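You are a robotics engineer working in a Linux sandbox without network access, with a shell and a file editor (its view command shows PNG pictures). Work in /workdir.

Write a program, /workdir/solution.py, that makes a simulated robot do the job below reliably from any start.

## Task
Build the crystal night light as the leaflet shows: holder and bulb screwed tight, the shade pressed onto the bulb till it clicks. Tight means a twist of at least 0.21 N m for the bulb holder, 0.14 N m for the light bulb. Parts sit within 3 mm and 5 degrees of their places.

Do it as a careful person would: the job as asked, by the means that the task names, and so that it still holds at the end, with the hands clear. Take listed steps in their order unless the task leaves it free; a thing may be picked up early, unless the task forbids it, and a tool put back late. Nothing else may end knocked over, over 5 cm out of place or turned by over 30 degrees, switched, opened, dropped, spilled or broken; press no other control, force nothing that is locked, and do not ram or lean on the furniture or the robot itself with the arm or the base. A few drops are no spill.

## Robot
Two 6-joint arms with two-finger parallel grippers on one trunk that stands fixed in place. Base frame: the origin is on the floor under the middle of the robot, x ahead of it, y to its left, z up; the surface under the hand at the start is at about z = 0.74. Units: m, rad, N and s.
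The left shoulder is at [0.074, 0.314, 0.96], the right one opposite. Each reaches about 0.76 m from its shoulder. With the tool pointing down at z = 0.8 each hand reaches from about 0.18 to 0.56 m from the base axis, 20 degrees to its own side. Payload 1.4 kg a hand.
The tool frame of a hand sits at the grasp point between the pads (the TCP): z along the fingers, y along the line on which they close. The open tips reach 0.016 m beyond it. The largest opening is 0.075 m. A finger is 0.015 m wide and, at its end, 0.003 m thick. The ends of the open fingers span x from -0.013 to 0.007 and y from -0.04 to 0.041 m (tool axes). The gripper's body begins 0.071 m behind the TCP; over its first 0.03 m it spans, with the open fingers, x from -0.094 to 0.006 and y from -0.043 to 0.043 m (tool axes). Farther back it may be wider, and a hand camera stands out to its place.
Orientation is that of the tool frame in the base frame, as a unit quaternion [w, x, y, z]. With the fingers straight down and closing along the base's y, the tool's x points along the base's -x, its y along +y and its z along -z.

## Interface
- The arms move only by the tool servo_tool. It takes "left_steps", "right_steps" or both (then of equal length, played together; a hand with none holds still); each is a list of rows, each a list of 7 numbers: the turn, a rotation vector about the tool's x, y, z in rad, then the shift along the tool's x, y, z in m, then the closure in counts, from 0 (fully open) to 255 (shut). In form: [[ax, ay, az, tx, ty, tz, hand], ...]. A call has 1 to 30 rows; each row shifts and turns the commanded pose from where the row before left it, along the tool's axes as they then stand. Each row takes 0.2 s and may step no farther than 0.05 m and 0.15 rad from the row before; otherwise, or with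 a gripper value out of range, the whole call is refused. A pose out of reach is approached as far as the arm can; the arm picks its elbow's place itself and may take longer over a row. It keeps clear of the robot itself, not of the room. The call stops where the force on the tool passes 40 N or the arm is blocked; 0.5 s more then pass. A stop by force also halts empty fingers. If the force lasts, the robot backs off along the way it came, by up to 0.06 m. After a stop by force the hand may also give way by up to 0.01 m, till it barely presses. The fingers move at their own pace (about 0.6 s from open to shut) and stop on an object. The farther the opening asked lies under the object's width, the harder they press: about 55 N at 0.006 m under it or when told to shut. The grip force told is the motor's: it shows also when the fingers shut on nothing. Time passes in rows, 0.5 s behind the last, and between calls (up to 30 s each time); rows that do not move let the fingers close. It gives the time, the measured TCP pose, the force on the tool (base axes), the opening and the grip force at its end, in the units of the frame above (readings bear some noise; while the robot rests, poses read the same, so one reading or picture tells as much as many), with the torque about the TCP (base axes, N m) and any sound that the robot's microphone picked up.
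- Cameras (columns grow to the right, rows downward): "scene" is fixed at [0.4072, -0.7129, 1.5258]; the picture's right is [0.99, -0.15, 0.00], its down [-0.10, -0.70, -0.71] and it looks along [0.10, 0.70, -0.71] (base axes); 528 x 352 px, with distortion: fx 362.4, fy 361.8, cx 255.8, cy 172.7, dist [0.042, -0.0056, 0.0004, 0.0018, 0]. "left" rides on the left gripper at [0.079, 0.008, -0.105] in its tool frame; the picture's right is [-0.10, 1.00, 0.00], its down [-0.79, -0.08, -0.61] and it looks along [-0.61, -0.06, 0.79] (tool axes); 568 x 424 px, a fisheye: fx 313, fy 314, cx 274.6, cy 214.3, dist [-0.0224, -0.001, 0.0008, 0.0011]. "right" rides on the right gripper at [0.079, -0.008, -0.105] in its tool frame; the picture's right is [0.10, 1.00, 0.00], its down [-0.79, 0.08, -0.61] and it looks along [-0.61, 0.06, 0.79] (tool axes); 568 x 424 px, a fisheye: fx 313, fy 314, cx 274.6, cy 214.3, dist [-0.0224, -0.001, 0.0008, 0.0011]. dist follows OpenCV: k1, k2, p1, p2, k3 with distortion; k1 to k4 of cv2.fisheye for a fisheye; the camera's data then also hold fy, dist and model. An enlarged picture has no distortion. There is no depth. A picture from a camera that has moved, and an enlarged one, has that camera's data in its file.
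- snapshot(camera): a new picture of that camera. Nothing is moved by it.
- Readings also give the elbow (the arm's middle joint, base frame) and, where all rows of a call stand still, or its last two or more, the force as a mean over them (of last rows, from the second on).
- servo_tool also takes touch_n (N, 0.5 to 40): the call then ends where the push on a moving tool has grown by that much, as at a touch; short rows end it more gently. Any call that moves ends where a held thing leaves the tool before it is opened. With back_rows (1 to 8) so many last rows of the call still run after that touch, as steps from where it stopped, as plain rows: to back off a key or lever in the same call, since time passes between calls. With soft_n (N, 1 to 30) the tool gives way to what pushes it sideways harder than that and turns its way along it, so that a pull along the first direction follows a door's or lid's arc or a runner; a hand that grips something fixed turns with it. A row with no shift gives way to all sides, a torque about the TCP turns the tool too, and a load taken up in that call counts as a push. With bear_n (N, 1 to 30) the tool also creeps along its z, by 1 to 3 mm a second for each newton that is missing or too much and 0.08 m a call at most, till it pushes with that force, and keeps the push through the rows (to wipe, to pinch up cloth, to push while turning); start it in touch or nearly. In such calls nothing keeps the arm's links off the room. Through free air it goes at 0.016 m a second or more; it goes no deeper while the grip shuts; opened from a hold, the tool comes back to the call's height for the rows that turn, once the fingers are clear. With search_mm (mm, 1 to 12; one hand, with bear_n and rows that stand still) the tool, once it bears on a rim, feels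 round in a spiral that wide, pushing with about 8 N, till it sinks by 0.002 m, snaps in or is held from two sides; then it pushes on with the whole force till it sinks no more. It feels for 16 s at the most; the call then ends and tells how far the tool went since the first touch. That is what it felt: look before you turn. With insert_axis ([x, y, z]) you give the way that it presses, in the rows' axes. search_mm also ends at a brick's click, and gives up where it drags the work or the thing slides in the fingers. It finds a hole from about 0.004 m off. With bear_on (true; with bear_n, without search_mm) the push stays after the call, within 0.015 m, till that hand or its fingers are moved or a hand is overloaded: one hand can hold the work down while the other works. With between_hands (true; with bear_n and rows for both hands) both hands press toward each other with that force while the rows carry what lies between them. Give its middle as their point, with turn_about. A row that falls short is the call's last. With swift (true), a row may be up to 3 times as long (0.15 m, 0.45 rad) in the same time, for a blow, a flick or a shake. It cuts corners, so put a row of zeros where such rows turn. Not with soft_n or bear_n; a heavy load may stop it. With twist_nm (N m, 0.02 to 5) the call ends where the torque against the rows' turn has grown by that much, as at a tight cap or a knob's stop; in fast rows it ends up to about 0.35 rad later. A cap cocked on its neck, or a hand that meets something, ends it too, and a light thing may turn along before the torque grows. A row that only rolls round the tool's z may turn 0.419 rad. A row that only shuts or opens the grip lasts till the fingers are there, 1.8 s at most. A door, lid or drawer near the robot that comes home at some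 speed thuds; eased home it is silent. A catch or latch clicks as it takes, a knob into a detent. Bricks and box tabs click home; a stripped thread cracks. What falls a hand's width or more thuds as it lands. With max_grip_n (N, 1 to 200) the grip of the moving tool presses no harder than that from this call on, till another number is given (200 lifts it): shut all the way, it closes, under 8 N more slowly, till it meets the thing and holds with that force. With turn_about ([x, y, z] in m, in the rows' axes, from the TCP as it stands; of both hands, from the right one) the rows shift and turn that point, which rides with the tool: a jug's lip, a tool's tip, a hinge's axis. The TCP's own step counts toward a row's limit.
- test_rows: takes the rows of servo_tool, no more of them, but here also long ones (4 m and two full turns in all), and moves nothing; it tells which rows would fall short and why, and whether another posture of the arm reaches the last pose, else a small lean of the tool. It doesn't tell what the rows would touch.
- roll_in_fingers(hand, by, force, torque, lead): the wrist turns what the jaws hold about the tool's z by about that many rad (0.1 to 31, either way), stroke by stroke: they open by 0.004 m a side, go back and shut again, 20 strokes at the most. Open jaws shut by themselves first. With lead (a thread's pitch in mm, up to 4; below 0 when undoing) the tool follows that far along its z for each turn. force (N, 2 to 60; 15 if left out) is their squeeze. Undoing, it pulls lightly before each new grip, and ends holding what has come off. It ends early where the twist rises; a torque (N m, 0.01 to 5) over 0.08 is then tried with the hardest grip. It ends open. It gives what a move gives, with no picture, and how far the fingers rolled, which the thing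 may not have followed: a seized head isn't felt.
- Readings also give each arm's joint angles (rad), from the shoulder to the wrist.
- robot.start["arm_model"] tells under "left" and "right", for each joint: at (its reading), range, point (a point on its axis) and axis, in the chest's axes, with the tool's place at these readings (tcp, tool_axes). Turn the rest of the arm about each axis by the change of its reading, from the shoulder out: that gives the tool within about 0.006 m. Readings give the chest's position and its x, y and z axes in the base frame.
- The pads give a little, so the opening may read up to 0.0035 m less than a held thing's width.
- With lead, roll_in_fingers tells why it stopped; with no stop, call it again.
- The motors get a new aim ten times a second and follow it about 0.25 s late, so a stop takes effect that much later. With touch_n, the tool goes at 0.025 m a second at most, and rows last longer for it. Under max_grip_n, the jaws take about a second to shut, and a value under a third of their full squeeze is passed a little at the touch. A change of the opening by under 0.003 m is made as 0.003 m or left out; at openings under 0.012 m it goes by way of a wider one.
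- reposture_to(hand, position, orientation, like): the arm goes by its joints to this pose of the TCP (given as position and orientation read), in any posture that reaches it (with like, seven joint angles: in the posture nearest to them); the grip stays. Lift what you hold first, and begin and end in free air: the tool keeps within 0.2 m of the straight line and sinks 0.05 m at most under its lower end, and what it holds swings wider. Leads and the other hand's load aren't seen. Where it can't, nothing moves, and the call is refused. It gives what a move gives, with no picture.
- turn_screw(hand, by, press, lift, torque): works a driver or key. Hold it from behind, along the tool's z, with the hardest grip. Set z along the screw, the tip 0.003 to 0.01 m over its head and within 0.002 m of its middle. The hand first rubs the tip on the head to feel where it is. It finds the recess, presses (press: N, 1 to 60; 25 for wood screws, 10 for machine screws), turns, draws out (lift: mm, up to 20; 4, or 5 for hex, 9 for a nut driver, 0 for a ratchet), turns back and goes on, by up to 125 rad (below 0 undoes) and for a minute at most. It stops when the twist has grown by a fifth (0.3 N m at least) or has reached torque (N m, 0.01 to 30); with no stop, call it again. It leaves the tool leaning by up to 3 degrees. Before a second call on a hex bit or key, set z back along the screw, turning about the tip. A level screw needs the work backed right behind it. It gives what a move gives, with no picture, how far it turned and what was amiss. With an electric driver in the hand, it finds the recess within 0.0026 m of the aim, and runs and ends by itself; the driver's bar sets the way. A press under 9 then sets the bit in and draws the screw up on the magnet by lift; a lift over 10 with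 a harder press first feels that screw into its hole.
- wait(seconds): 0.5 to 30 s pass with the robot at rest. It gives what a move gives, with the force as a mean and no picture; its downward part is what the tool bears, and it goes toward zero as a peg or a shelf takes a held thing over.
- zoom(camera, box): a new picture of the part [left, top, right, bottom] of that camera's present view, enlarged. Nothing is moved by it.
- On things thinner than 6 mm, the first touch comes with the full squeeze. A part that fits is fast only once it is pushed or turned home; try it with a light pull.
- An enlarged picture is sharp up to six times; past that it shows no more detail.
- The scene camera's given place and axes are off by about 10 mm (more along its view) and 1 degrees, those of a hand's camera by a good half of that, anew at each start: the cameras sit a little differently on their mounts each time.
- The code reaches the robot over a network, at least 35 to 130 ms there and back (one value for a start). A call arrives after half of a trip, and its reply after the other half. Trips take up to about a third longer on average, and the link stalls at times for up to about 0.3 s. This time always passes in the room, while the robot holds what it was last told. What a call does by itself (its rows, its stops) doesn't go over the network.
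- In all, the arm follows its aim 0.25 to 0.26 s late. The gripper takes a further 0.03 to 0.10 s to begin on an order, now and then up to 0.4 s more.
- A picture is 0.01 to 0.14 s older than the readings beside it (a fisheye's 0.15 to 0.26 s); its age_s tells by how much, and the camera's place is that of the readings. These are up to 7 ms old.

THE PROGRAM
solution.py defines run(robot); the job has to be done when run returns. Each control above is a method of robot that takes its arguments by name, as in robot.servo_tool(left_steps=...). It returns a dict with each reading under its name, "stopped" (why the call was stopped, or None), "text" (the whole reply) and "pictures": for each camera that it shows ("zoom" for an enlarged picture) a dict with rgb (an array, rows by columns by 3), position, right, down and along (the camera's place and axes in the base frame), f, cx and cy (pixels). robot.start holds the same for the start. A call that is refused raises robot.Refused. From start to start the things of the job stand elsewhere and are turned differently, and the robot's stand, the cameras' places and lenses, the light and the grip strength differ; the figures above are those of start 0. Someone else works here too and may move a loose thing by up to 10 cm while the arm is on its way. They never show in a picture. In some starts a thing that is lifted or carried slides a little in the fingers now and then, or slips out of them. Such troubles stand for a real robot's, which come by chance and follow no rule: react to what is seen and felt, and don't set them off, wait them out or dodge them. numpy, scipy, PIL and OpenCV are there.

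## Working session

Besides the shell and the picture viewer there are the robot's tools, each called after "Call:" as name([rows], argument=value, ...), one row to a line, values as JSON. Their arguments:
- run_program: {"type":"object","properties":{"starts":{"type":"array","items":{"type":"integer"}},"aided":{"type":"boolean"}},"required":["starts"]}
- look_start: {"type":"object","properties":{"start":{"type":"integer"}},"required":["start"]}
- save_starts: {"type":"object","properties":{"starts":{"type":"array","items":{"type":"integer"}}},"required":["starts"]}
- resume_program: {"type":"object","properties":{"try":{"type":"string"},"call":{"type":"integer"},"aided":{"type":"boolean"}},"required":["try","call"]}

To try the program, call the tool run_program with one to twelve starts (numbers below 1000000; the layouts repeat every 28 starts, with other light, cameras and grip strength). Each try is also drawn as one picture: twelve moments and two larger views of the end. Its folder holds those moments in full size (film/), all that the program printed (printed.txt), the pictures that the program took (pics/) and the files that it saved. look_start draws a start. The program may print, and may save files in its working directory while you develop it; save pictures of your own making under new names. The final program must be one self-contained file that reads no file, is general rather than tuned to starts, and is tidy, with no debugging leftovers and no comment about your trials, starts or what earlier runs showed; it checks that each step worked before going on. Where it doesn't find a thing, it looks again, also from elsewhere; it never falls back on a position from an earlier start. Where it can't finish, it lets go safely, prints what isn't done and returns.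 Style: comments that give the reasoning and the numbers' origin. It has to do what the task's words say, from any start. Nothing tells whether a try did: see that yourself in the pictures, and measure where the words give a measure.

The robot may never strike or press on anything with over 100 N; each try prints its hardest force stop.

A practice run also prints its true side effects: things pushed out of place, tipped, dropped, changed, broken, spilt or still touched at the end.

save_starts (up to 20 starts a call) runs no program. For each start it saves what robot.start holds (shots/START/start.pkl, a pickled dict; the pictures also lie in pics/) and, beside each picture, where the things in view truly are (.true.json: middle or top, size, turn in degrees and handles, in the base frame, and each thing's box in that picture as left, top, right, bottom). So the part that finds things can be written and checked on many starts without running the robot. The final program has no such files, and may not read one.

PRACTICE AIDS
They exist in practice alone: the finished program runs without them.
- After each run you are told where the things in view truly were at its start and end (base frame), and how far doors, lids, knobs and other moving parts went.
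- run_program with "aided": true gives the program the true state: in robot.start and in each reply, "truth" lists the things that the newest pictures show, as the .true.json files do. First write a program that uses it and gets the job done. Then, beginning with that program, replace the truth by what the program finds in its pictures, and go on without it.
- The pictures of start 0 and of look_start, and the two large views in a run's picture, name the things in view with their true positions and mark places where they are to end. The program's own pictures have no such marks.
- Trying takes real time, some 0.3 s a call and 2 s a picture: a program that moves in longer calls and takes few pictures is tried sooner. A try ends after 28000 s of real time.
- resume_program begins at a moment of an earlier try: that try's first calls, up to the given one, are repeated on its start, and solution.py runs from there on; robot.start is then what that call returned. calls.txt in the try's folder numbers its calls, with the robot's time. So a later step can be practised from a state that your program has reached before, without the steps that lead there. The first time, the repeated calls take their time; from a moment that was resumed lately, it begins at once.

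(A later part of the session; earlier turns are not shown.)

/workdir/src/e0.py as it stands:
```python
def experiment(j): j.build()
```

View /workdir/v/a.png

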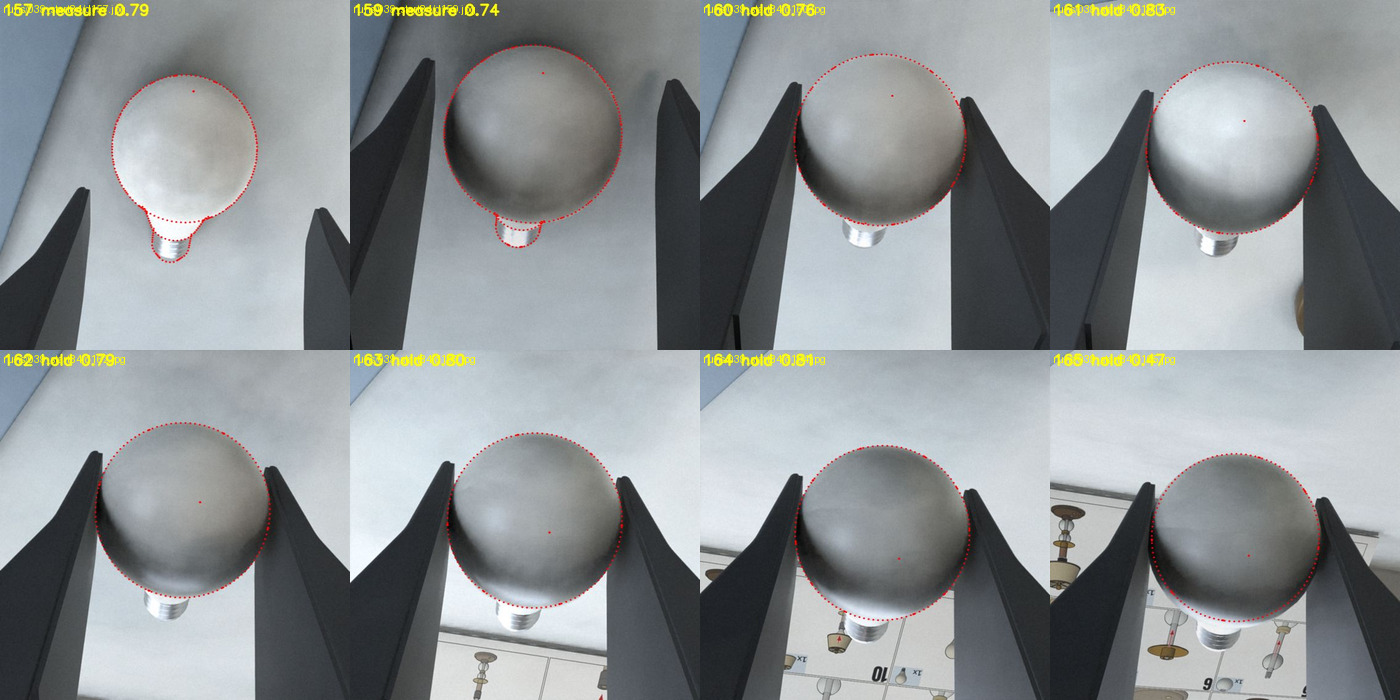

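```bash
cd /workdir && wc -l src/*.py && cat mk.sh && cat x2.py e0.py
```

```text
    80 src/a_geo.py
   135 src/b_shapes.py
   206 src/c_view.py
   182 src/d_kin.py
     1 src/e0.py
     9 src/e1.py
    15 src/e10.py
     5 src/e11.py
    21 src/e12.py
    16 src/e13.py
    15 src/e14.py
    29 src/e15.py
     3 src/e16.py
    39 src/e17.py
    40 src/e18.py
    20 src/e19.py
    14 src/e2.py
    10 src/e20.py
    24 src/e21.py
    28 src/e3.py
    22 src/e4.py
    31 src/e5.py
    17 src/e6.py
    25 src/e7.py
     9 src/e8.py
    16 src/e9.py
    95 src/e_room.py
   329 src/f_arm.py
   110 src/g_eyes.py
   293 src/ga_map.py
   207 src/h_hands.py
   222 src/i_build.py
   217 src/j_screw.py
   157 src/k_shade.py
    60 src/l_job.py
    30 src/x0.py
    84 src/x1.py
    73 src/x2.py
  2889 total
#!/bin/sh
export LC_ALL=C; cd /workdir; cat src/[a-w]*_*.py src/x2.py src/$1.py > solution.py; python3 -m py_compile solution.pycat: x2.py: No such file or directory
cat: e0.py: No such file or directory
```

```bash
cd /workdir && cat src/a_geo.py src/b_shapes.py src/c_view.py
```

```text
from itertools import chain, product

import cv2
import numpy as np
from scipy.optimize import least_squares
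from scipy.spatial.transform import Rotation

# ----------------------------------------------------------------------------------------------
# Geometry
# ----------------------------------------------------------------------------------------------
UP = np.array([0.0, 0.0, 1.0])
DEG = np.pi / 180


def norm(v):
    return float(np.sqrt(np.dot(v, v)))


def unit(v):
    v = np.asarray(v, float)
    return v / (np.linalg.norm(v, axis=-1, keepdims=True) + 1e-12)


def cross(a, b):
    return np.array([a[1] * b[2] - a[2] * b[1], a[2] * b[0] - a[0] * b[2], a[0] * b[1] - a[1] * b[0]])


def turn(v):
    """Rotation matrix of a rotation vector."""
    t = norm(v)
    if t < 1e-12:
        return np.eye(3)
    x, y, z = np.asarray(v) / t
    k = np.array([[0, -z, y], [z, 0, -x], [-y, x, 0]])
    return np.eye(3) + np.sin(t) * k + (1 - np.cos(t)) * k @ k


def rotvec(m):
    return Rotation.from_matrix(m).as_rotvec()


def angle(a, b):
    return float(np.arctan2(norm(cross(a, b)), np.dot(a, b)))


def swing(a, b):
    """The smallest rotation that takes direction a to direction b."""
    return turn(unit(cross(a, b)) * angle(a, b))


def across(a):
    """Two unit vectors at right angles to a and to each other."""
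    e = unit(cross(a, [1.0, 0, 0] if abs(a[0]) < 0.8 else [0, 1.0, 0]))
    return e, cross(a, e)


def leaning(tilt, azimuth):
    return np.array([np.sin(tilt) * np.cos(azimuth), np.sin(tilt) * np.sin(azimuth), np.cos(tilt)])


def tilted(tilts, step):
    """Axes at those tilts (degrees) in all directions, about step degrees apart."""
    return [leaning(t * DEG, a) for t in tilts
            for a in np.linspace(0, 2 * np.pi, max(1, int(360 * np.sin(t * DEG) / step)), endpoint=False)]


def flat(v):
    return np.asarray(v) * [1.0, 1.0, 0.0]


def over_by(value, limit):
    """By how much a value exceeds a limit, or 0."""
    return np.maximum(value - limit, 0)


def nearest_rotation(m):
    u, _, v = np.linalg.svd(m)
    return u @ v


# ----------------------------------------------------------------------------------------------
# Shapes.  Every part is turned on a lathe, so a profile describes it: points (r, z) in mm from
# the middle of its height, running up the outside; z points up in the finished lamp.  A third
# number marks a corner that shows as a line even where it is not part of the silhouette (or,
# if negative, one that is not there at all).
# ----------------------------------------------------------------------------------------------
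class Shape:
    def __init__(self, name, profile, size=None):
        self.name = name
        self.r, self.z = np.array([p[:2] for p in profile], float).T * 1e-3
        self.sharp = np.array([p[2] if len(p) > 2 else 0 for p in profile], float)
        self.radius, self.top, self.bottom = self.r.max(), self.z.max(), self.z.min()
        self.reach = np.hypot(self.r, self.z).max()
        self.size = size or self.reach  # radius of what a close look has to take in

    def contains(self, r, z):
        """Whether points, given by radius and height, lie inside the profile (crossing count)."""
        r0, z0, r1, z1 = self.r, self.z, np.roll(self.r, -1), np.roll(self.z, -1)
        inside = np.zeros(r.shape, bool)
        for k in np.flatnonzero(z0 != z1):
            at = r0[k] + (z - z0[k]) * (r1[k] - r0[k]) / (z1[k] - z0[k])
            inside ^= ((z0[k] > z) != (z1[k] > z)) & (r < at)
        return inside

    def depth(self, axis):
        """How far the part reaches below its middle when its axis points that way."""
        return float(np.max(self.r * np.hypot(axis[0], axis[1]) - self.z * axis[2]))

    def hides(self, points, eye, centre, axis):
        """Whether the part lies on the way from each point to the eye."""
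        way = unit(eye - points)
        rel = points - centre
        mid = -np.sum(rel * way, 1)
        t = np.maximum(mid[:, None] + self.reach * np.linspace(-1, 1, 25), 0.002)
        x = rel[:, None] + way[:, None] * t[..., None]
        z = x @ axis
        r = np.sqrt(np.maximum(np.sum(x * x, 2) - z * z, 0))
        return (self.contains(r + 3e-4, z + 3e-4) & self.contains(r + 3e-4, z - 3e-4)).any(1)

    def outline(self, centre, axis, eye, step):
        """Points, tangents and weights of the lines that the part shows to an eye."""
        v = eye - centre
        h = v @ axis
        rho = norm(v - h * axis) + 1e-9
        e1 = (v - h * axis) / rho if rho > 1e-6 else across(axis)[0]
        e2 = cross(axis, e1)
        r, z = self.r, self.z
        nr, nz = np.roll(z, -1) - z, r - np.roll(r, -1)
        limit = nr * r - nz * (h - z)  # a face is seen where nr * rho * cos(phi) exceeds this

        # Circles: at sharp corners, and wherever a seen face borders on one that is turned away.
        count = np.where(r > 0, np.maximum(6, 2 * np.pi * r / step), 0).astype(int)
        k = np.repeat(np.arange(len(r)), count)
        phi = (np.arange(len(k)) - (np.cumsum(count) - count)[k] + 0.5) / count[k] * 2 * np.pi
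        after = nr[k] * rho * np.cos(phi) > limit[k]
        before = nr[k - 1] * rho * np.cos(phi) > limit[k - 1]
        convex = (nr[k - 1] * nz[k] - nz[k - 1] * nr[k]) > 0
        weight = np.where(after & before, self.sharp[k], (after != before) & convex & (self.sharp[k] >= 0))
        k, phi, weight = k[weight > 0], phi[weight > 0], weight[weight > 0]
        rr, zz, dr, dz, dphi = [r[k]], [z[k]], [0 * phi], [0 * phi], [1 + 0 * phi]
        phis, weights = [phi], [weight]

        # Straight silhouettes of the cones and cylinders.
        for k in np.flatnonzero((nr > 0) & (np.abs(limit) < nr * rho)):
            n = int(np.hypot(nr[k], nz[k]) / step + 0.7)
            s = np.tile((np.arange(n) + 0.5) / max(n, 1), 2)
            phis.append(np.repeat([1.0, -1.0], n) * np.arccos(limit[k] / (nr[k] * rho)))
            for values, new in ((rr, r[k] - s * nz[k]), (zz, z[k] + s * nr[k]), (dr, 0 * s - nz[k]),
                                (dz, 0 * s + nr[k]), (dphi, 0 * s), (weights, 0 * s + 1)):
                values.append(new)
        rr, zz, dr, dz, dphi, phi = (np.concatenate(a)[:, None] for a in (rr, zz, dr, dz, dphi, phis))
        out = np.cos(phi) * e1 + np.sin(phi) * e2
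        points = centre + rr * out + zz * axis
        tangents = unit(dr * out + dz * axis + dphi * (np.cos(phi) * e2 - np.sin(phi) * e1))
        seen = ~self.hides(points, eye, centre, axis)
        return points[seen], tangents[seen], np.concatenate(weights)[seen]


class Fingertip:
    """The outline of a finger's end as the hand's camera sees it, from the pad's near corner (mm)."""
    name, radius, reach = "fingertip", 0.02, 0.03
    CORNER = np.array([0.0056, 0, 0.016])
    LINE = np.array([(-19, 0, 0.35), (-7.3, 0, 13.5), (-4.7, 0, 16.1), (5.6, 0, 16), (6.2, 1, 15.6), (6.2, 1.9, 16.15),
                     (6.2, 2.76, 15.44), (6.2, 7.45, -11.1), (6.2, 9.8, -16.9)]) * 1e-3 - CORNER

    def __init__(self, rot, sign):
        self.line = self.LINE * [1, sign, 1] @ rot.T

    def outline(self, centre, axis, eye, step):
        counts = [int(norm(b - a) / step * 2) + 1 for a, b in zip(self.line, self.line[1:])]
        points = [np.linspace(a, b, 2 * n + 1)[1::2] for a, b, n in zip(self.line, self.line[1:], counts)]
        return centre + np.concatenate(points), np.repeat(unit(np.diff(self.line, axis=0)), counts, 0), np.ones(sum(counts))


def arc(radius, z, first, last, n):
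    return [(radius * np.cos(a), z + radius * np.sin(a)) for a in np.linspace(first, last, n)]


def bored(outside):
    """Adds the 11 mm through hole, with its 1 mm chamfer at each end, to a profile."""
    lo, hi = outside[0][1], outside[-1][1]
    return [(5.5, lo + 1, 0.7), (6.5, lo, 0.5)] + outside + [(6.5, hi, 0.5), (5.5, hi - 1, 0.7)]


def ball(radius, half):
    a = np.arcsin(half / radius)
    return bored(arc(radius, 0, -a, a, 17))


COLLAR = Shape("bronze collar", bored([(17, -6, 1), (17, 2, 0.7), (12, 6)]))
LARGE_BALL = Shape("large crystal ball", ball(23, 21))
BEAD = Shape("brass bead", bored([(9, -6), (12, -4, 0.7), (12, 4, 0.7), (9, 6)]))
SMALL_BALL = Shape("small crystal ball", ball(18.5, 16.5))
DISH = Shape("drip dish", bored([(11, -11), (34, -5.1), (34, -4.1, 1), (10.9, -8.4, 0.3), (10.9, 11, 1)]))
SLEEVE = Shape("candle sleeve", bored([(11, -18.8, 1), (11, 18.8, 1)]))
HOLDER = Shape("bulb holder", [(0, -9), (5.35, -9), (5.35, -17.9, 0.5), (6.35, -18.9, 0.5), (11, -18.9, 0.5),
                               (15, -14.9, 0.5), (15, 3.7, 0.7), (15, 18.9, 1), (8.2, 18.9, 0.3), (7.2, 17.9, 0.5),
                               (7.2, 9), (0, 9)])
BULB = Shape("light bulb", [(0, -35.1), (4.4, -35.1), (6.5, -30.8), (6.5, -19.7, 0.3), (7.9, -18.2), (10.9, -8.2)]
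             + arc(20.9, 14.2, -46.5 * DEG, 90 * DEG, 17))
SHADE = Shape("small lampshade", [(0, -47), (61.5, -47), (60, -43, 1), (42.2, 25.7, 1), (40.2, 30, 1), (0, 30)])
# The foot's heights count from the table.
FOOT = Shape("night light foot", [(0, 0), (52, 0), (52, 9, 0.7), (46.3, 10.4, 0.5), (44.1, 16.5, 0.7), (15, 24),
                                  (5, 24), (5, 194), (4, 196), (0, 196)], 0.055)
# The rod's upper end, from its tip: 12 mm of thread, then the plain shaft.
ROD = Shape("rod", [(0, -36), (5, -36, -1), (5, -11.9, 1), (4.9, -11.4), (4.9, -2.5), (3.95, 0, 1), (0, 0)], 0.02)
SHAFT = Shape("rod", [(0, -15), (5, -15, -1), (5, 15, -1), (0, 15)])
STACK = [COLLAR, LARGE_BALL, BEAD, SMALL_BALL, DISH, SLEEVE]  # in the leaflet's order
BALLS = (LARGE_BALL, SMALL_BALL)
# Heights over the table in the finished lamp (m): the rod's tip, and the middle of each part.
ROD_TOP = 0.196
HEIGHTS = {FOOT: 0.0, COLLAR: 0.030, LARGE_BALL: 0.057, BEAD: 0.084, SMALL_BALL: 0.1065, DISH: 0.134,
           SLEEVE: 0.1638, HOLDER: 0.202, BULB: 0.240, SHADE: 0.266}


# ----------------------------------------------------------------------------------------------
# Pictures and fitting
# ----------------------------------------------------------------------------------------------
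class View:
    """A picture with its lens and its camera's pose (eye; axes as columns right, down, along)."""

    def __init__(self, picture, eye=None, axes=None):
        self.rgb = np.asarray(picture["rgb"])[..., :3].astype(np.float32)
        self.size = np.array(self.rgb.shape[1::-1])
        self.f = np.array([picture["f"], picture.get("fy", picture["f"])], float)
        self.c = np.array([picture["cx"], picture["cy"]], float)
        self.k = np.array(picture["dist"], float) if picture.get("model") == "fisheye" else None
        self.eye = np.array(picture["position"], float) if eye is None else eye
        self.axes = nearest_rotation(np.c_[picture["right"], picture["down"], picture["along"]]) if axes is None else axes
        self.free = cv2.erode((self.rgb.max(2) > 0).astype(np.uint8), np.ones((3, 3))) > 0
        self.free = cv2.morphologyEx(self.free.astype(np.uint8), cv2.MORPH_CLOSE, np.ones((15, 15))) > 0
        self.q = self.tool = self.opening = None
        self.screens = []  # other things, which may stand in the way
        self.cache = {}

    def bend(self, t):
        return 1 + t ** 2 * (self.k[0] + t ** 2 * (self.k[1] + t ** 2 * (self.k[2] + t ** 2 * self.k[3])))

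    def project(self, points):
        x = (np.asarray(points) - self.eye) @ self.axes
        if self.k is None:
            return x[..., :2] / np.maximum(x[..., 2:], 1e-3) * self.f + self.c
        r = np.hypot(x[..., :1], x[..., 1:2]) + 1e-12
        t = np.minimum(np.arctan2(r, x[..., 2:]), 1.5)
        return x[..., :2] / r * t * self.bend(t) * self.f + self.c

    def rays(self, pixels):
        x = (np.asarray(pixels, float) - self.c) / self.f
        if self.k is None:
            return unit(np.concatenate([x, np.ones_like(x[..., :1])], -1)) @ self.axes.T
        r = np.hypot(x[..., :1], x[..., 1:]) + 1e-12
        t = r
        for _ in range(4):
            t = r / self.bend(t)
        return np.concatenate([x / r * np.sin(t), np.cos(t)], -1) @ self.axes.T

    def scale(self, point):
        """Pixels to the metre at that point."""
        d = point - self.eye
        return self.f[0] / (norm(d) if self.k is not None else max(d @ self.axes[:, 2], 0.02))

    def usable(self, pixels):
        u = np.round(pixels).astype(int)
        inside = np.all((u > 2) & (u < self.size - 3), -1)
        u = np.clip(u, 0, self.size - 1)
        return inside & self.free[u[..., 1], u[..., 0]]

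    def covered(self, points):
        """Whether the camera's own hand is in the way of those points."""
        if self.tool is None:
            return np.zeros(points.shape[:-1], bool)
        x, eye = (points - self.tool[0]) @ self.tool[1], (self.eye - self.tool[0]) @ self.tool[1]
        way = x - eye
        # The fingers' sides toward the camera: 3 mm thick at the end, 8 mm at 15 mm behind the TCP.
        t = (0.007 - eye[0]) / np.minimum(way[..., 0], -1e-9)
        at = eye + t[..., None] * way
        out = np.abs(at[..., 1]) - self.opening / 2
        hidden = (t < 1) & (at[..., 2] < 0.017) & (out < np.interp(at[..., 2], [-0.05, -0.015, 0.016], [0.025, 0.0095, 0.0045]))
        hidden &= (out > -0.0005) | (at[..., 2] < -0.058)
        # Their pads, whose far edges slope back at 45 degrees.
        t = (np.sign(way[..., 1]) * (self.opening / 2 + 0.001) - eye[1]) / (way[..., 1] + 1e-12)
        at = eye + t[..., None] * way
        hidden |= (t > 0) & (t < 1) & (at[..., 2] < 0.017) & (at[..., 0] < 0.008) & (at[..., 0] > at[..., 2] - 0.026)
        for other in self.screens:
            hidden |= other.shape.hides(points.reshape(-1, 3), self.eye, other.centre, other.axis).reshape(hidden.shape)
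        return hidden

    def channels(self, blur):
        """Brightness and two colour differences."""
        if blur not in self.cache:
            r, g, b = cv2.split(cv2.GaussianBlur(self.rgb, (0, 0), blur))
            self.cache[blur] = cv2.merge([(r + g + b) / 3, 1.2 * (r - b), 1.2 * (g - (r + b) / 2)])
        return self.cache[blur]

    def directions(self, shrink, spread):
        """Edge directions as doubled-angle vectors, near unit length on any clear edge."""
        if (shrink, spread) not in self.cache:
            img = self.channels(0.7 * shrink)[::shrink, ::shrink]
            gx, gy = (cv2.Sobel(img, -1, *d) / (8 * img[..., :1] + 200) for d in ((1, 0), (0, 1)))
            field = np.dstack([(gx * gx - gy * gy).sum(2), 2 * (gx * gy).sum(2)])
            field /= (gx * gx + gy * gy).sum(2, keepdims=True) + 0.02 ** 2
            field *= self.free[::shrink, ::shrink, None]
            self.cache[shrink, spread] = cv2.GaussianBlur(field, (0, 0), spread)
        return self.cache[shrink, spread]

    def lines(self, shape, centre, axis, spacing):
        """A part's outline in this picture: points, tangents, weights, pixels and normals."""
        points, tangents, weights = shape.outline(centre, axis, self.eye, spacing)
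        u = self.project(points)
        t = unit(self.project(points + 1e-4 * tangents) - u)
        return points, tangents, weights, u, np.c_[-t[:, 1], t[:, 0]]

    def edges(self, u, normals, reach, blur):
        """Edge strength along each normal, at whole pixels from -reach to reach."""
        s = np.arange(-reach - 1, reach + 2)[None, :, None]
        along = np.c_[normals[:, 1], -normals[:, 0]][:, None] * 1.5 * blur
        grid = (u[:, None] + s * normals[:, None]).astype(np.float32)
        img = self.channels(blur)
        v = sum(cv2.remap(img, (grid + k * along).astype(np.float32), None, cv2.INTER_LINEAR,
                          borderMode=cv2.BORDER_REPLICATE) for k in (-1, 0, 1)) / 3
        contrast = np.linalg.norm(v[:, 2:] - v[:, :-2], axis=2) / (v[..., 0].mean(1, keepdims=True) + 25)
        return contrast * blur * self.usable(grid[:, 1:-1])


class Fit:
    """A part's pose as one picture shows it."""

    def __init__(self, shape, centre, axis, score=0.0, info=None, shown=1.0):
        self.shape, self.centre, self.axis = shape, np.array(centre, float), np.array(axis, float)
        self.score, self.info, self.shown = score, info, shown


def search(view, shape, poses, radius, keep=3):
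    """Slides the outline of each trial pose over the picture, up to radius (m) across the view."""
    scale = view.scale(poses[0][0])
    shrink = int(np.clip(scale * shape.radius / 22, 1, 6))
    pad = int(radius * scale / shrink) + 2
    field = view.directions(shrink, 0.9)
    found = []
    for centre, axis in poses:
        _, _, w, u, n = view.lines(shape, centre, axis, max(shape.reach / 14, 2 * shrink / scale))
        if len(u) < 8:
            continue
        cell = np.round(u / shrink).astype(int)
        lo, hi = cell.min(0), cell.max(0) + 1
        stamp = np.zeros((*(hi - lo)[::-1], 2), np.float32)
        np.add.at(stamp, (cell[:, 1] - lo[1], cell[:, 0] - lo[0]),
                  w[:, None] * np.c_[n[:, 0] ** 2 - n[:, 1] ** 2, 2 * n[:, 0] * n[:, 1]])
        if (hi - lo).max() > 900:
            continue
        window = cv2.warpAffine(field, np.float32([[1, 0, pad - lo[0]], [0, 1, pad - lo[1]]]),
                                tuple(int(x) for x in hi - lo + 2 * pad), flags=cv2.INTER_NEAREST)
        _, best, _, at = cv2.minMaxLoc(cv2.matchTemplate(window, stamp, cv2.TM_CCORR))
        mid = view.project(centre)
        move = swing(view.rays(mid), view.rays(mid + (np.array(at) - pad) * shrink))
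        found.append(Fit(shape, view.eye + move @ (centre - view.eye), move @ axis, best / w.sum()))
    return sorted(found, key=lambda f: -f.score)[:keep]


def refine(view, start, place=0.01, lean=0.2, first=0.0012):
    """Pulls the outline onto the edges.  place (m) and lean (rad) tie it to its starting pose."""
    shape, centre, axis = start.shape, start.centre.copy(), start.axis.copy()
    scale = view.scale(centre)
    fine = max(0.8, scale * 1.2e-4)
    blur = 0.7 if fine < 1 else 1.0
    info = None
    for width in np.r_[np.geomspace(max(first * scale, 1.5 * fine), fine, 7), fine]:
        points, tangents, w, u, n = view.lines(shape, centre, axis, max(shape.reach / 40, 2.5 / scale))
        ok = view.usable(u) & ~view.covered(points)
        shown = w[ok].sum() / max(w.sum(), 1)
        if ok.sum() < 12:
            return Fit(shape, centre, axis, 0.0, None, shown)
        points, tangents, w, u, n = points[ok], tangents[ok], w[ok], u[ok], n[ok]
        reach = int(2.5 * width) + 2
        g = view.edges(u, n, reach, blur)
        s = np.arange(1 - reach, reach)
        peak = (g[:, 1:-1] >= g[:, :-2]) & (g[:, 1:-1] > g[:, 2:])
        merit = peak * g[:, 1:-1] ** 2 / (g[:, 1:-1] ** 2 + 0.025 ** 2) * np.exp(-0.25 * (s / width) ** 2)
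        k, i = np.argmax(merit * g[:, 1:-1] ** 0.3, 1), np.arange(len(u))
        a, b, c = g[i, k], g[i, k + 1], g[i, k + 2]
        off = s[k] + np.clip(0.5 * (a - c) / (a - 2 * b + c - 1e-9), -0.5, 0.5)
        sure = merit[i, k] * np.exp(0.25 * (s[k] ** 2 - off ** 2) / width ** 2)

        # An edge point and the eye span a plane with the tangent; the model point belongs in it.
        plane = unit(np.cross(view.rays(u + off[:, None] * n), tangents))
        e = np.array(across(axis))
        jac = np.c_[plane, np.cross(points - centre, plane) @ e.T]
        gap = np.sum(plane * (points - view.eye), 1)
        weight = w * sure * (scale / width) ** 2 * min(1, 40 / len(u))
        info = jac.T @ (jac * weight[:, None])
        tie = np.array([place ** -2] * 3 + [lean ** -2] * 2)
        drift = np.r_[centre - start.centre, e @ cross(start.axis, axis)]
        step = -np.linalg.solve(info + np.diag(tie), jac.T @ (weight * gap) + tie * drift)
        centre, axis = centre + step[:3], turn(step[3:] @ e) @ axis
    lift = np.zeros((5, 6))
    lift[:3, :3], lift[3:, 3:] = np.eye(3), e
    return Fit(shape, centre, axis, float(w @ sure / w.sum()), lift.T @ info @ lift, shown)


def mouths(view, fit):
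    """The likeliest axes of a glass ball.  It bends all lines inside it, but the ring at its bore's
    nearer end shows true, as long as that lies within 54 degrees of the line of sight."""
    shape, toward = fit.shape, unit(view.eye - fit.centre)
    e = np.array(across(toward))
    axes = np.array(tilted(np.arange(0, 55, 2), 2)) @ np.r_[e, [toward]]
    a, phi = unit(np.cross(axes, e[0])), np.linspace(0, 2 * np.pi, 32, endpoint=False)[:, None]
    out = np.cos(phi) * a[:, None] + np.sin(phi) * np.cross(axes, a)[:, None]
    shrink = max(1, int(view.scale(fit.centre) * 0.00035))
    score = 0
    for radius, height in ((0.0055, shape.top - 0.001), (0.0065, shape.top)):
        u = view.project(fit.centre + axes[:, None] * height + radius * out)
        x, y = np.moveaxis(unit(np.roll(u, 1, 1) - np.roll(u, -1, 1)), 2, 0)
        field = cv2.remap(view.directions(shrink, 1.0), (u / shrink).astype(np.float32), None, cv2.INTER_LINEAR)
        score = score + np.mean(field[..., 0] * (y * y - x * x) - field[..., 1] * 2 * x * y, 1) / 2
    found = []
    while len(found) < 4:
        found.append(Fit(shape, fit.centre, axes[score.argmax()], score.max()))
        score[axes @ found[-1].axis > np.cos(25 * DEG)] = -1
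    return found
```

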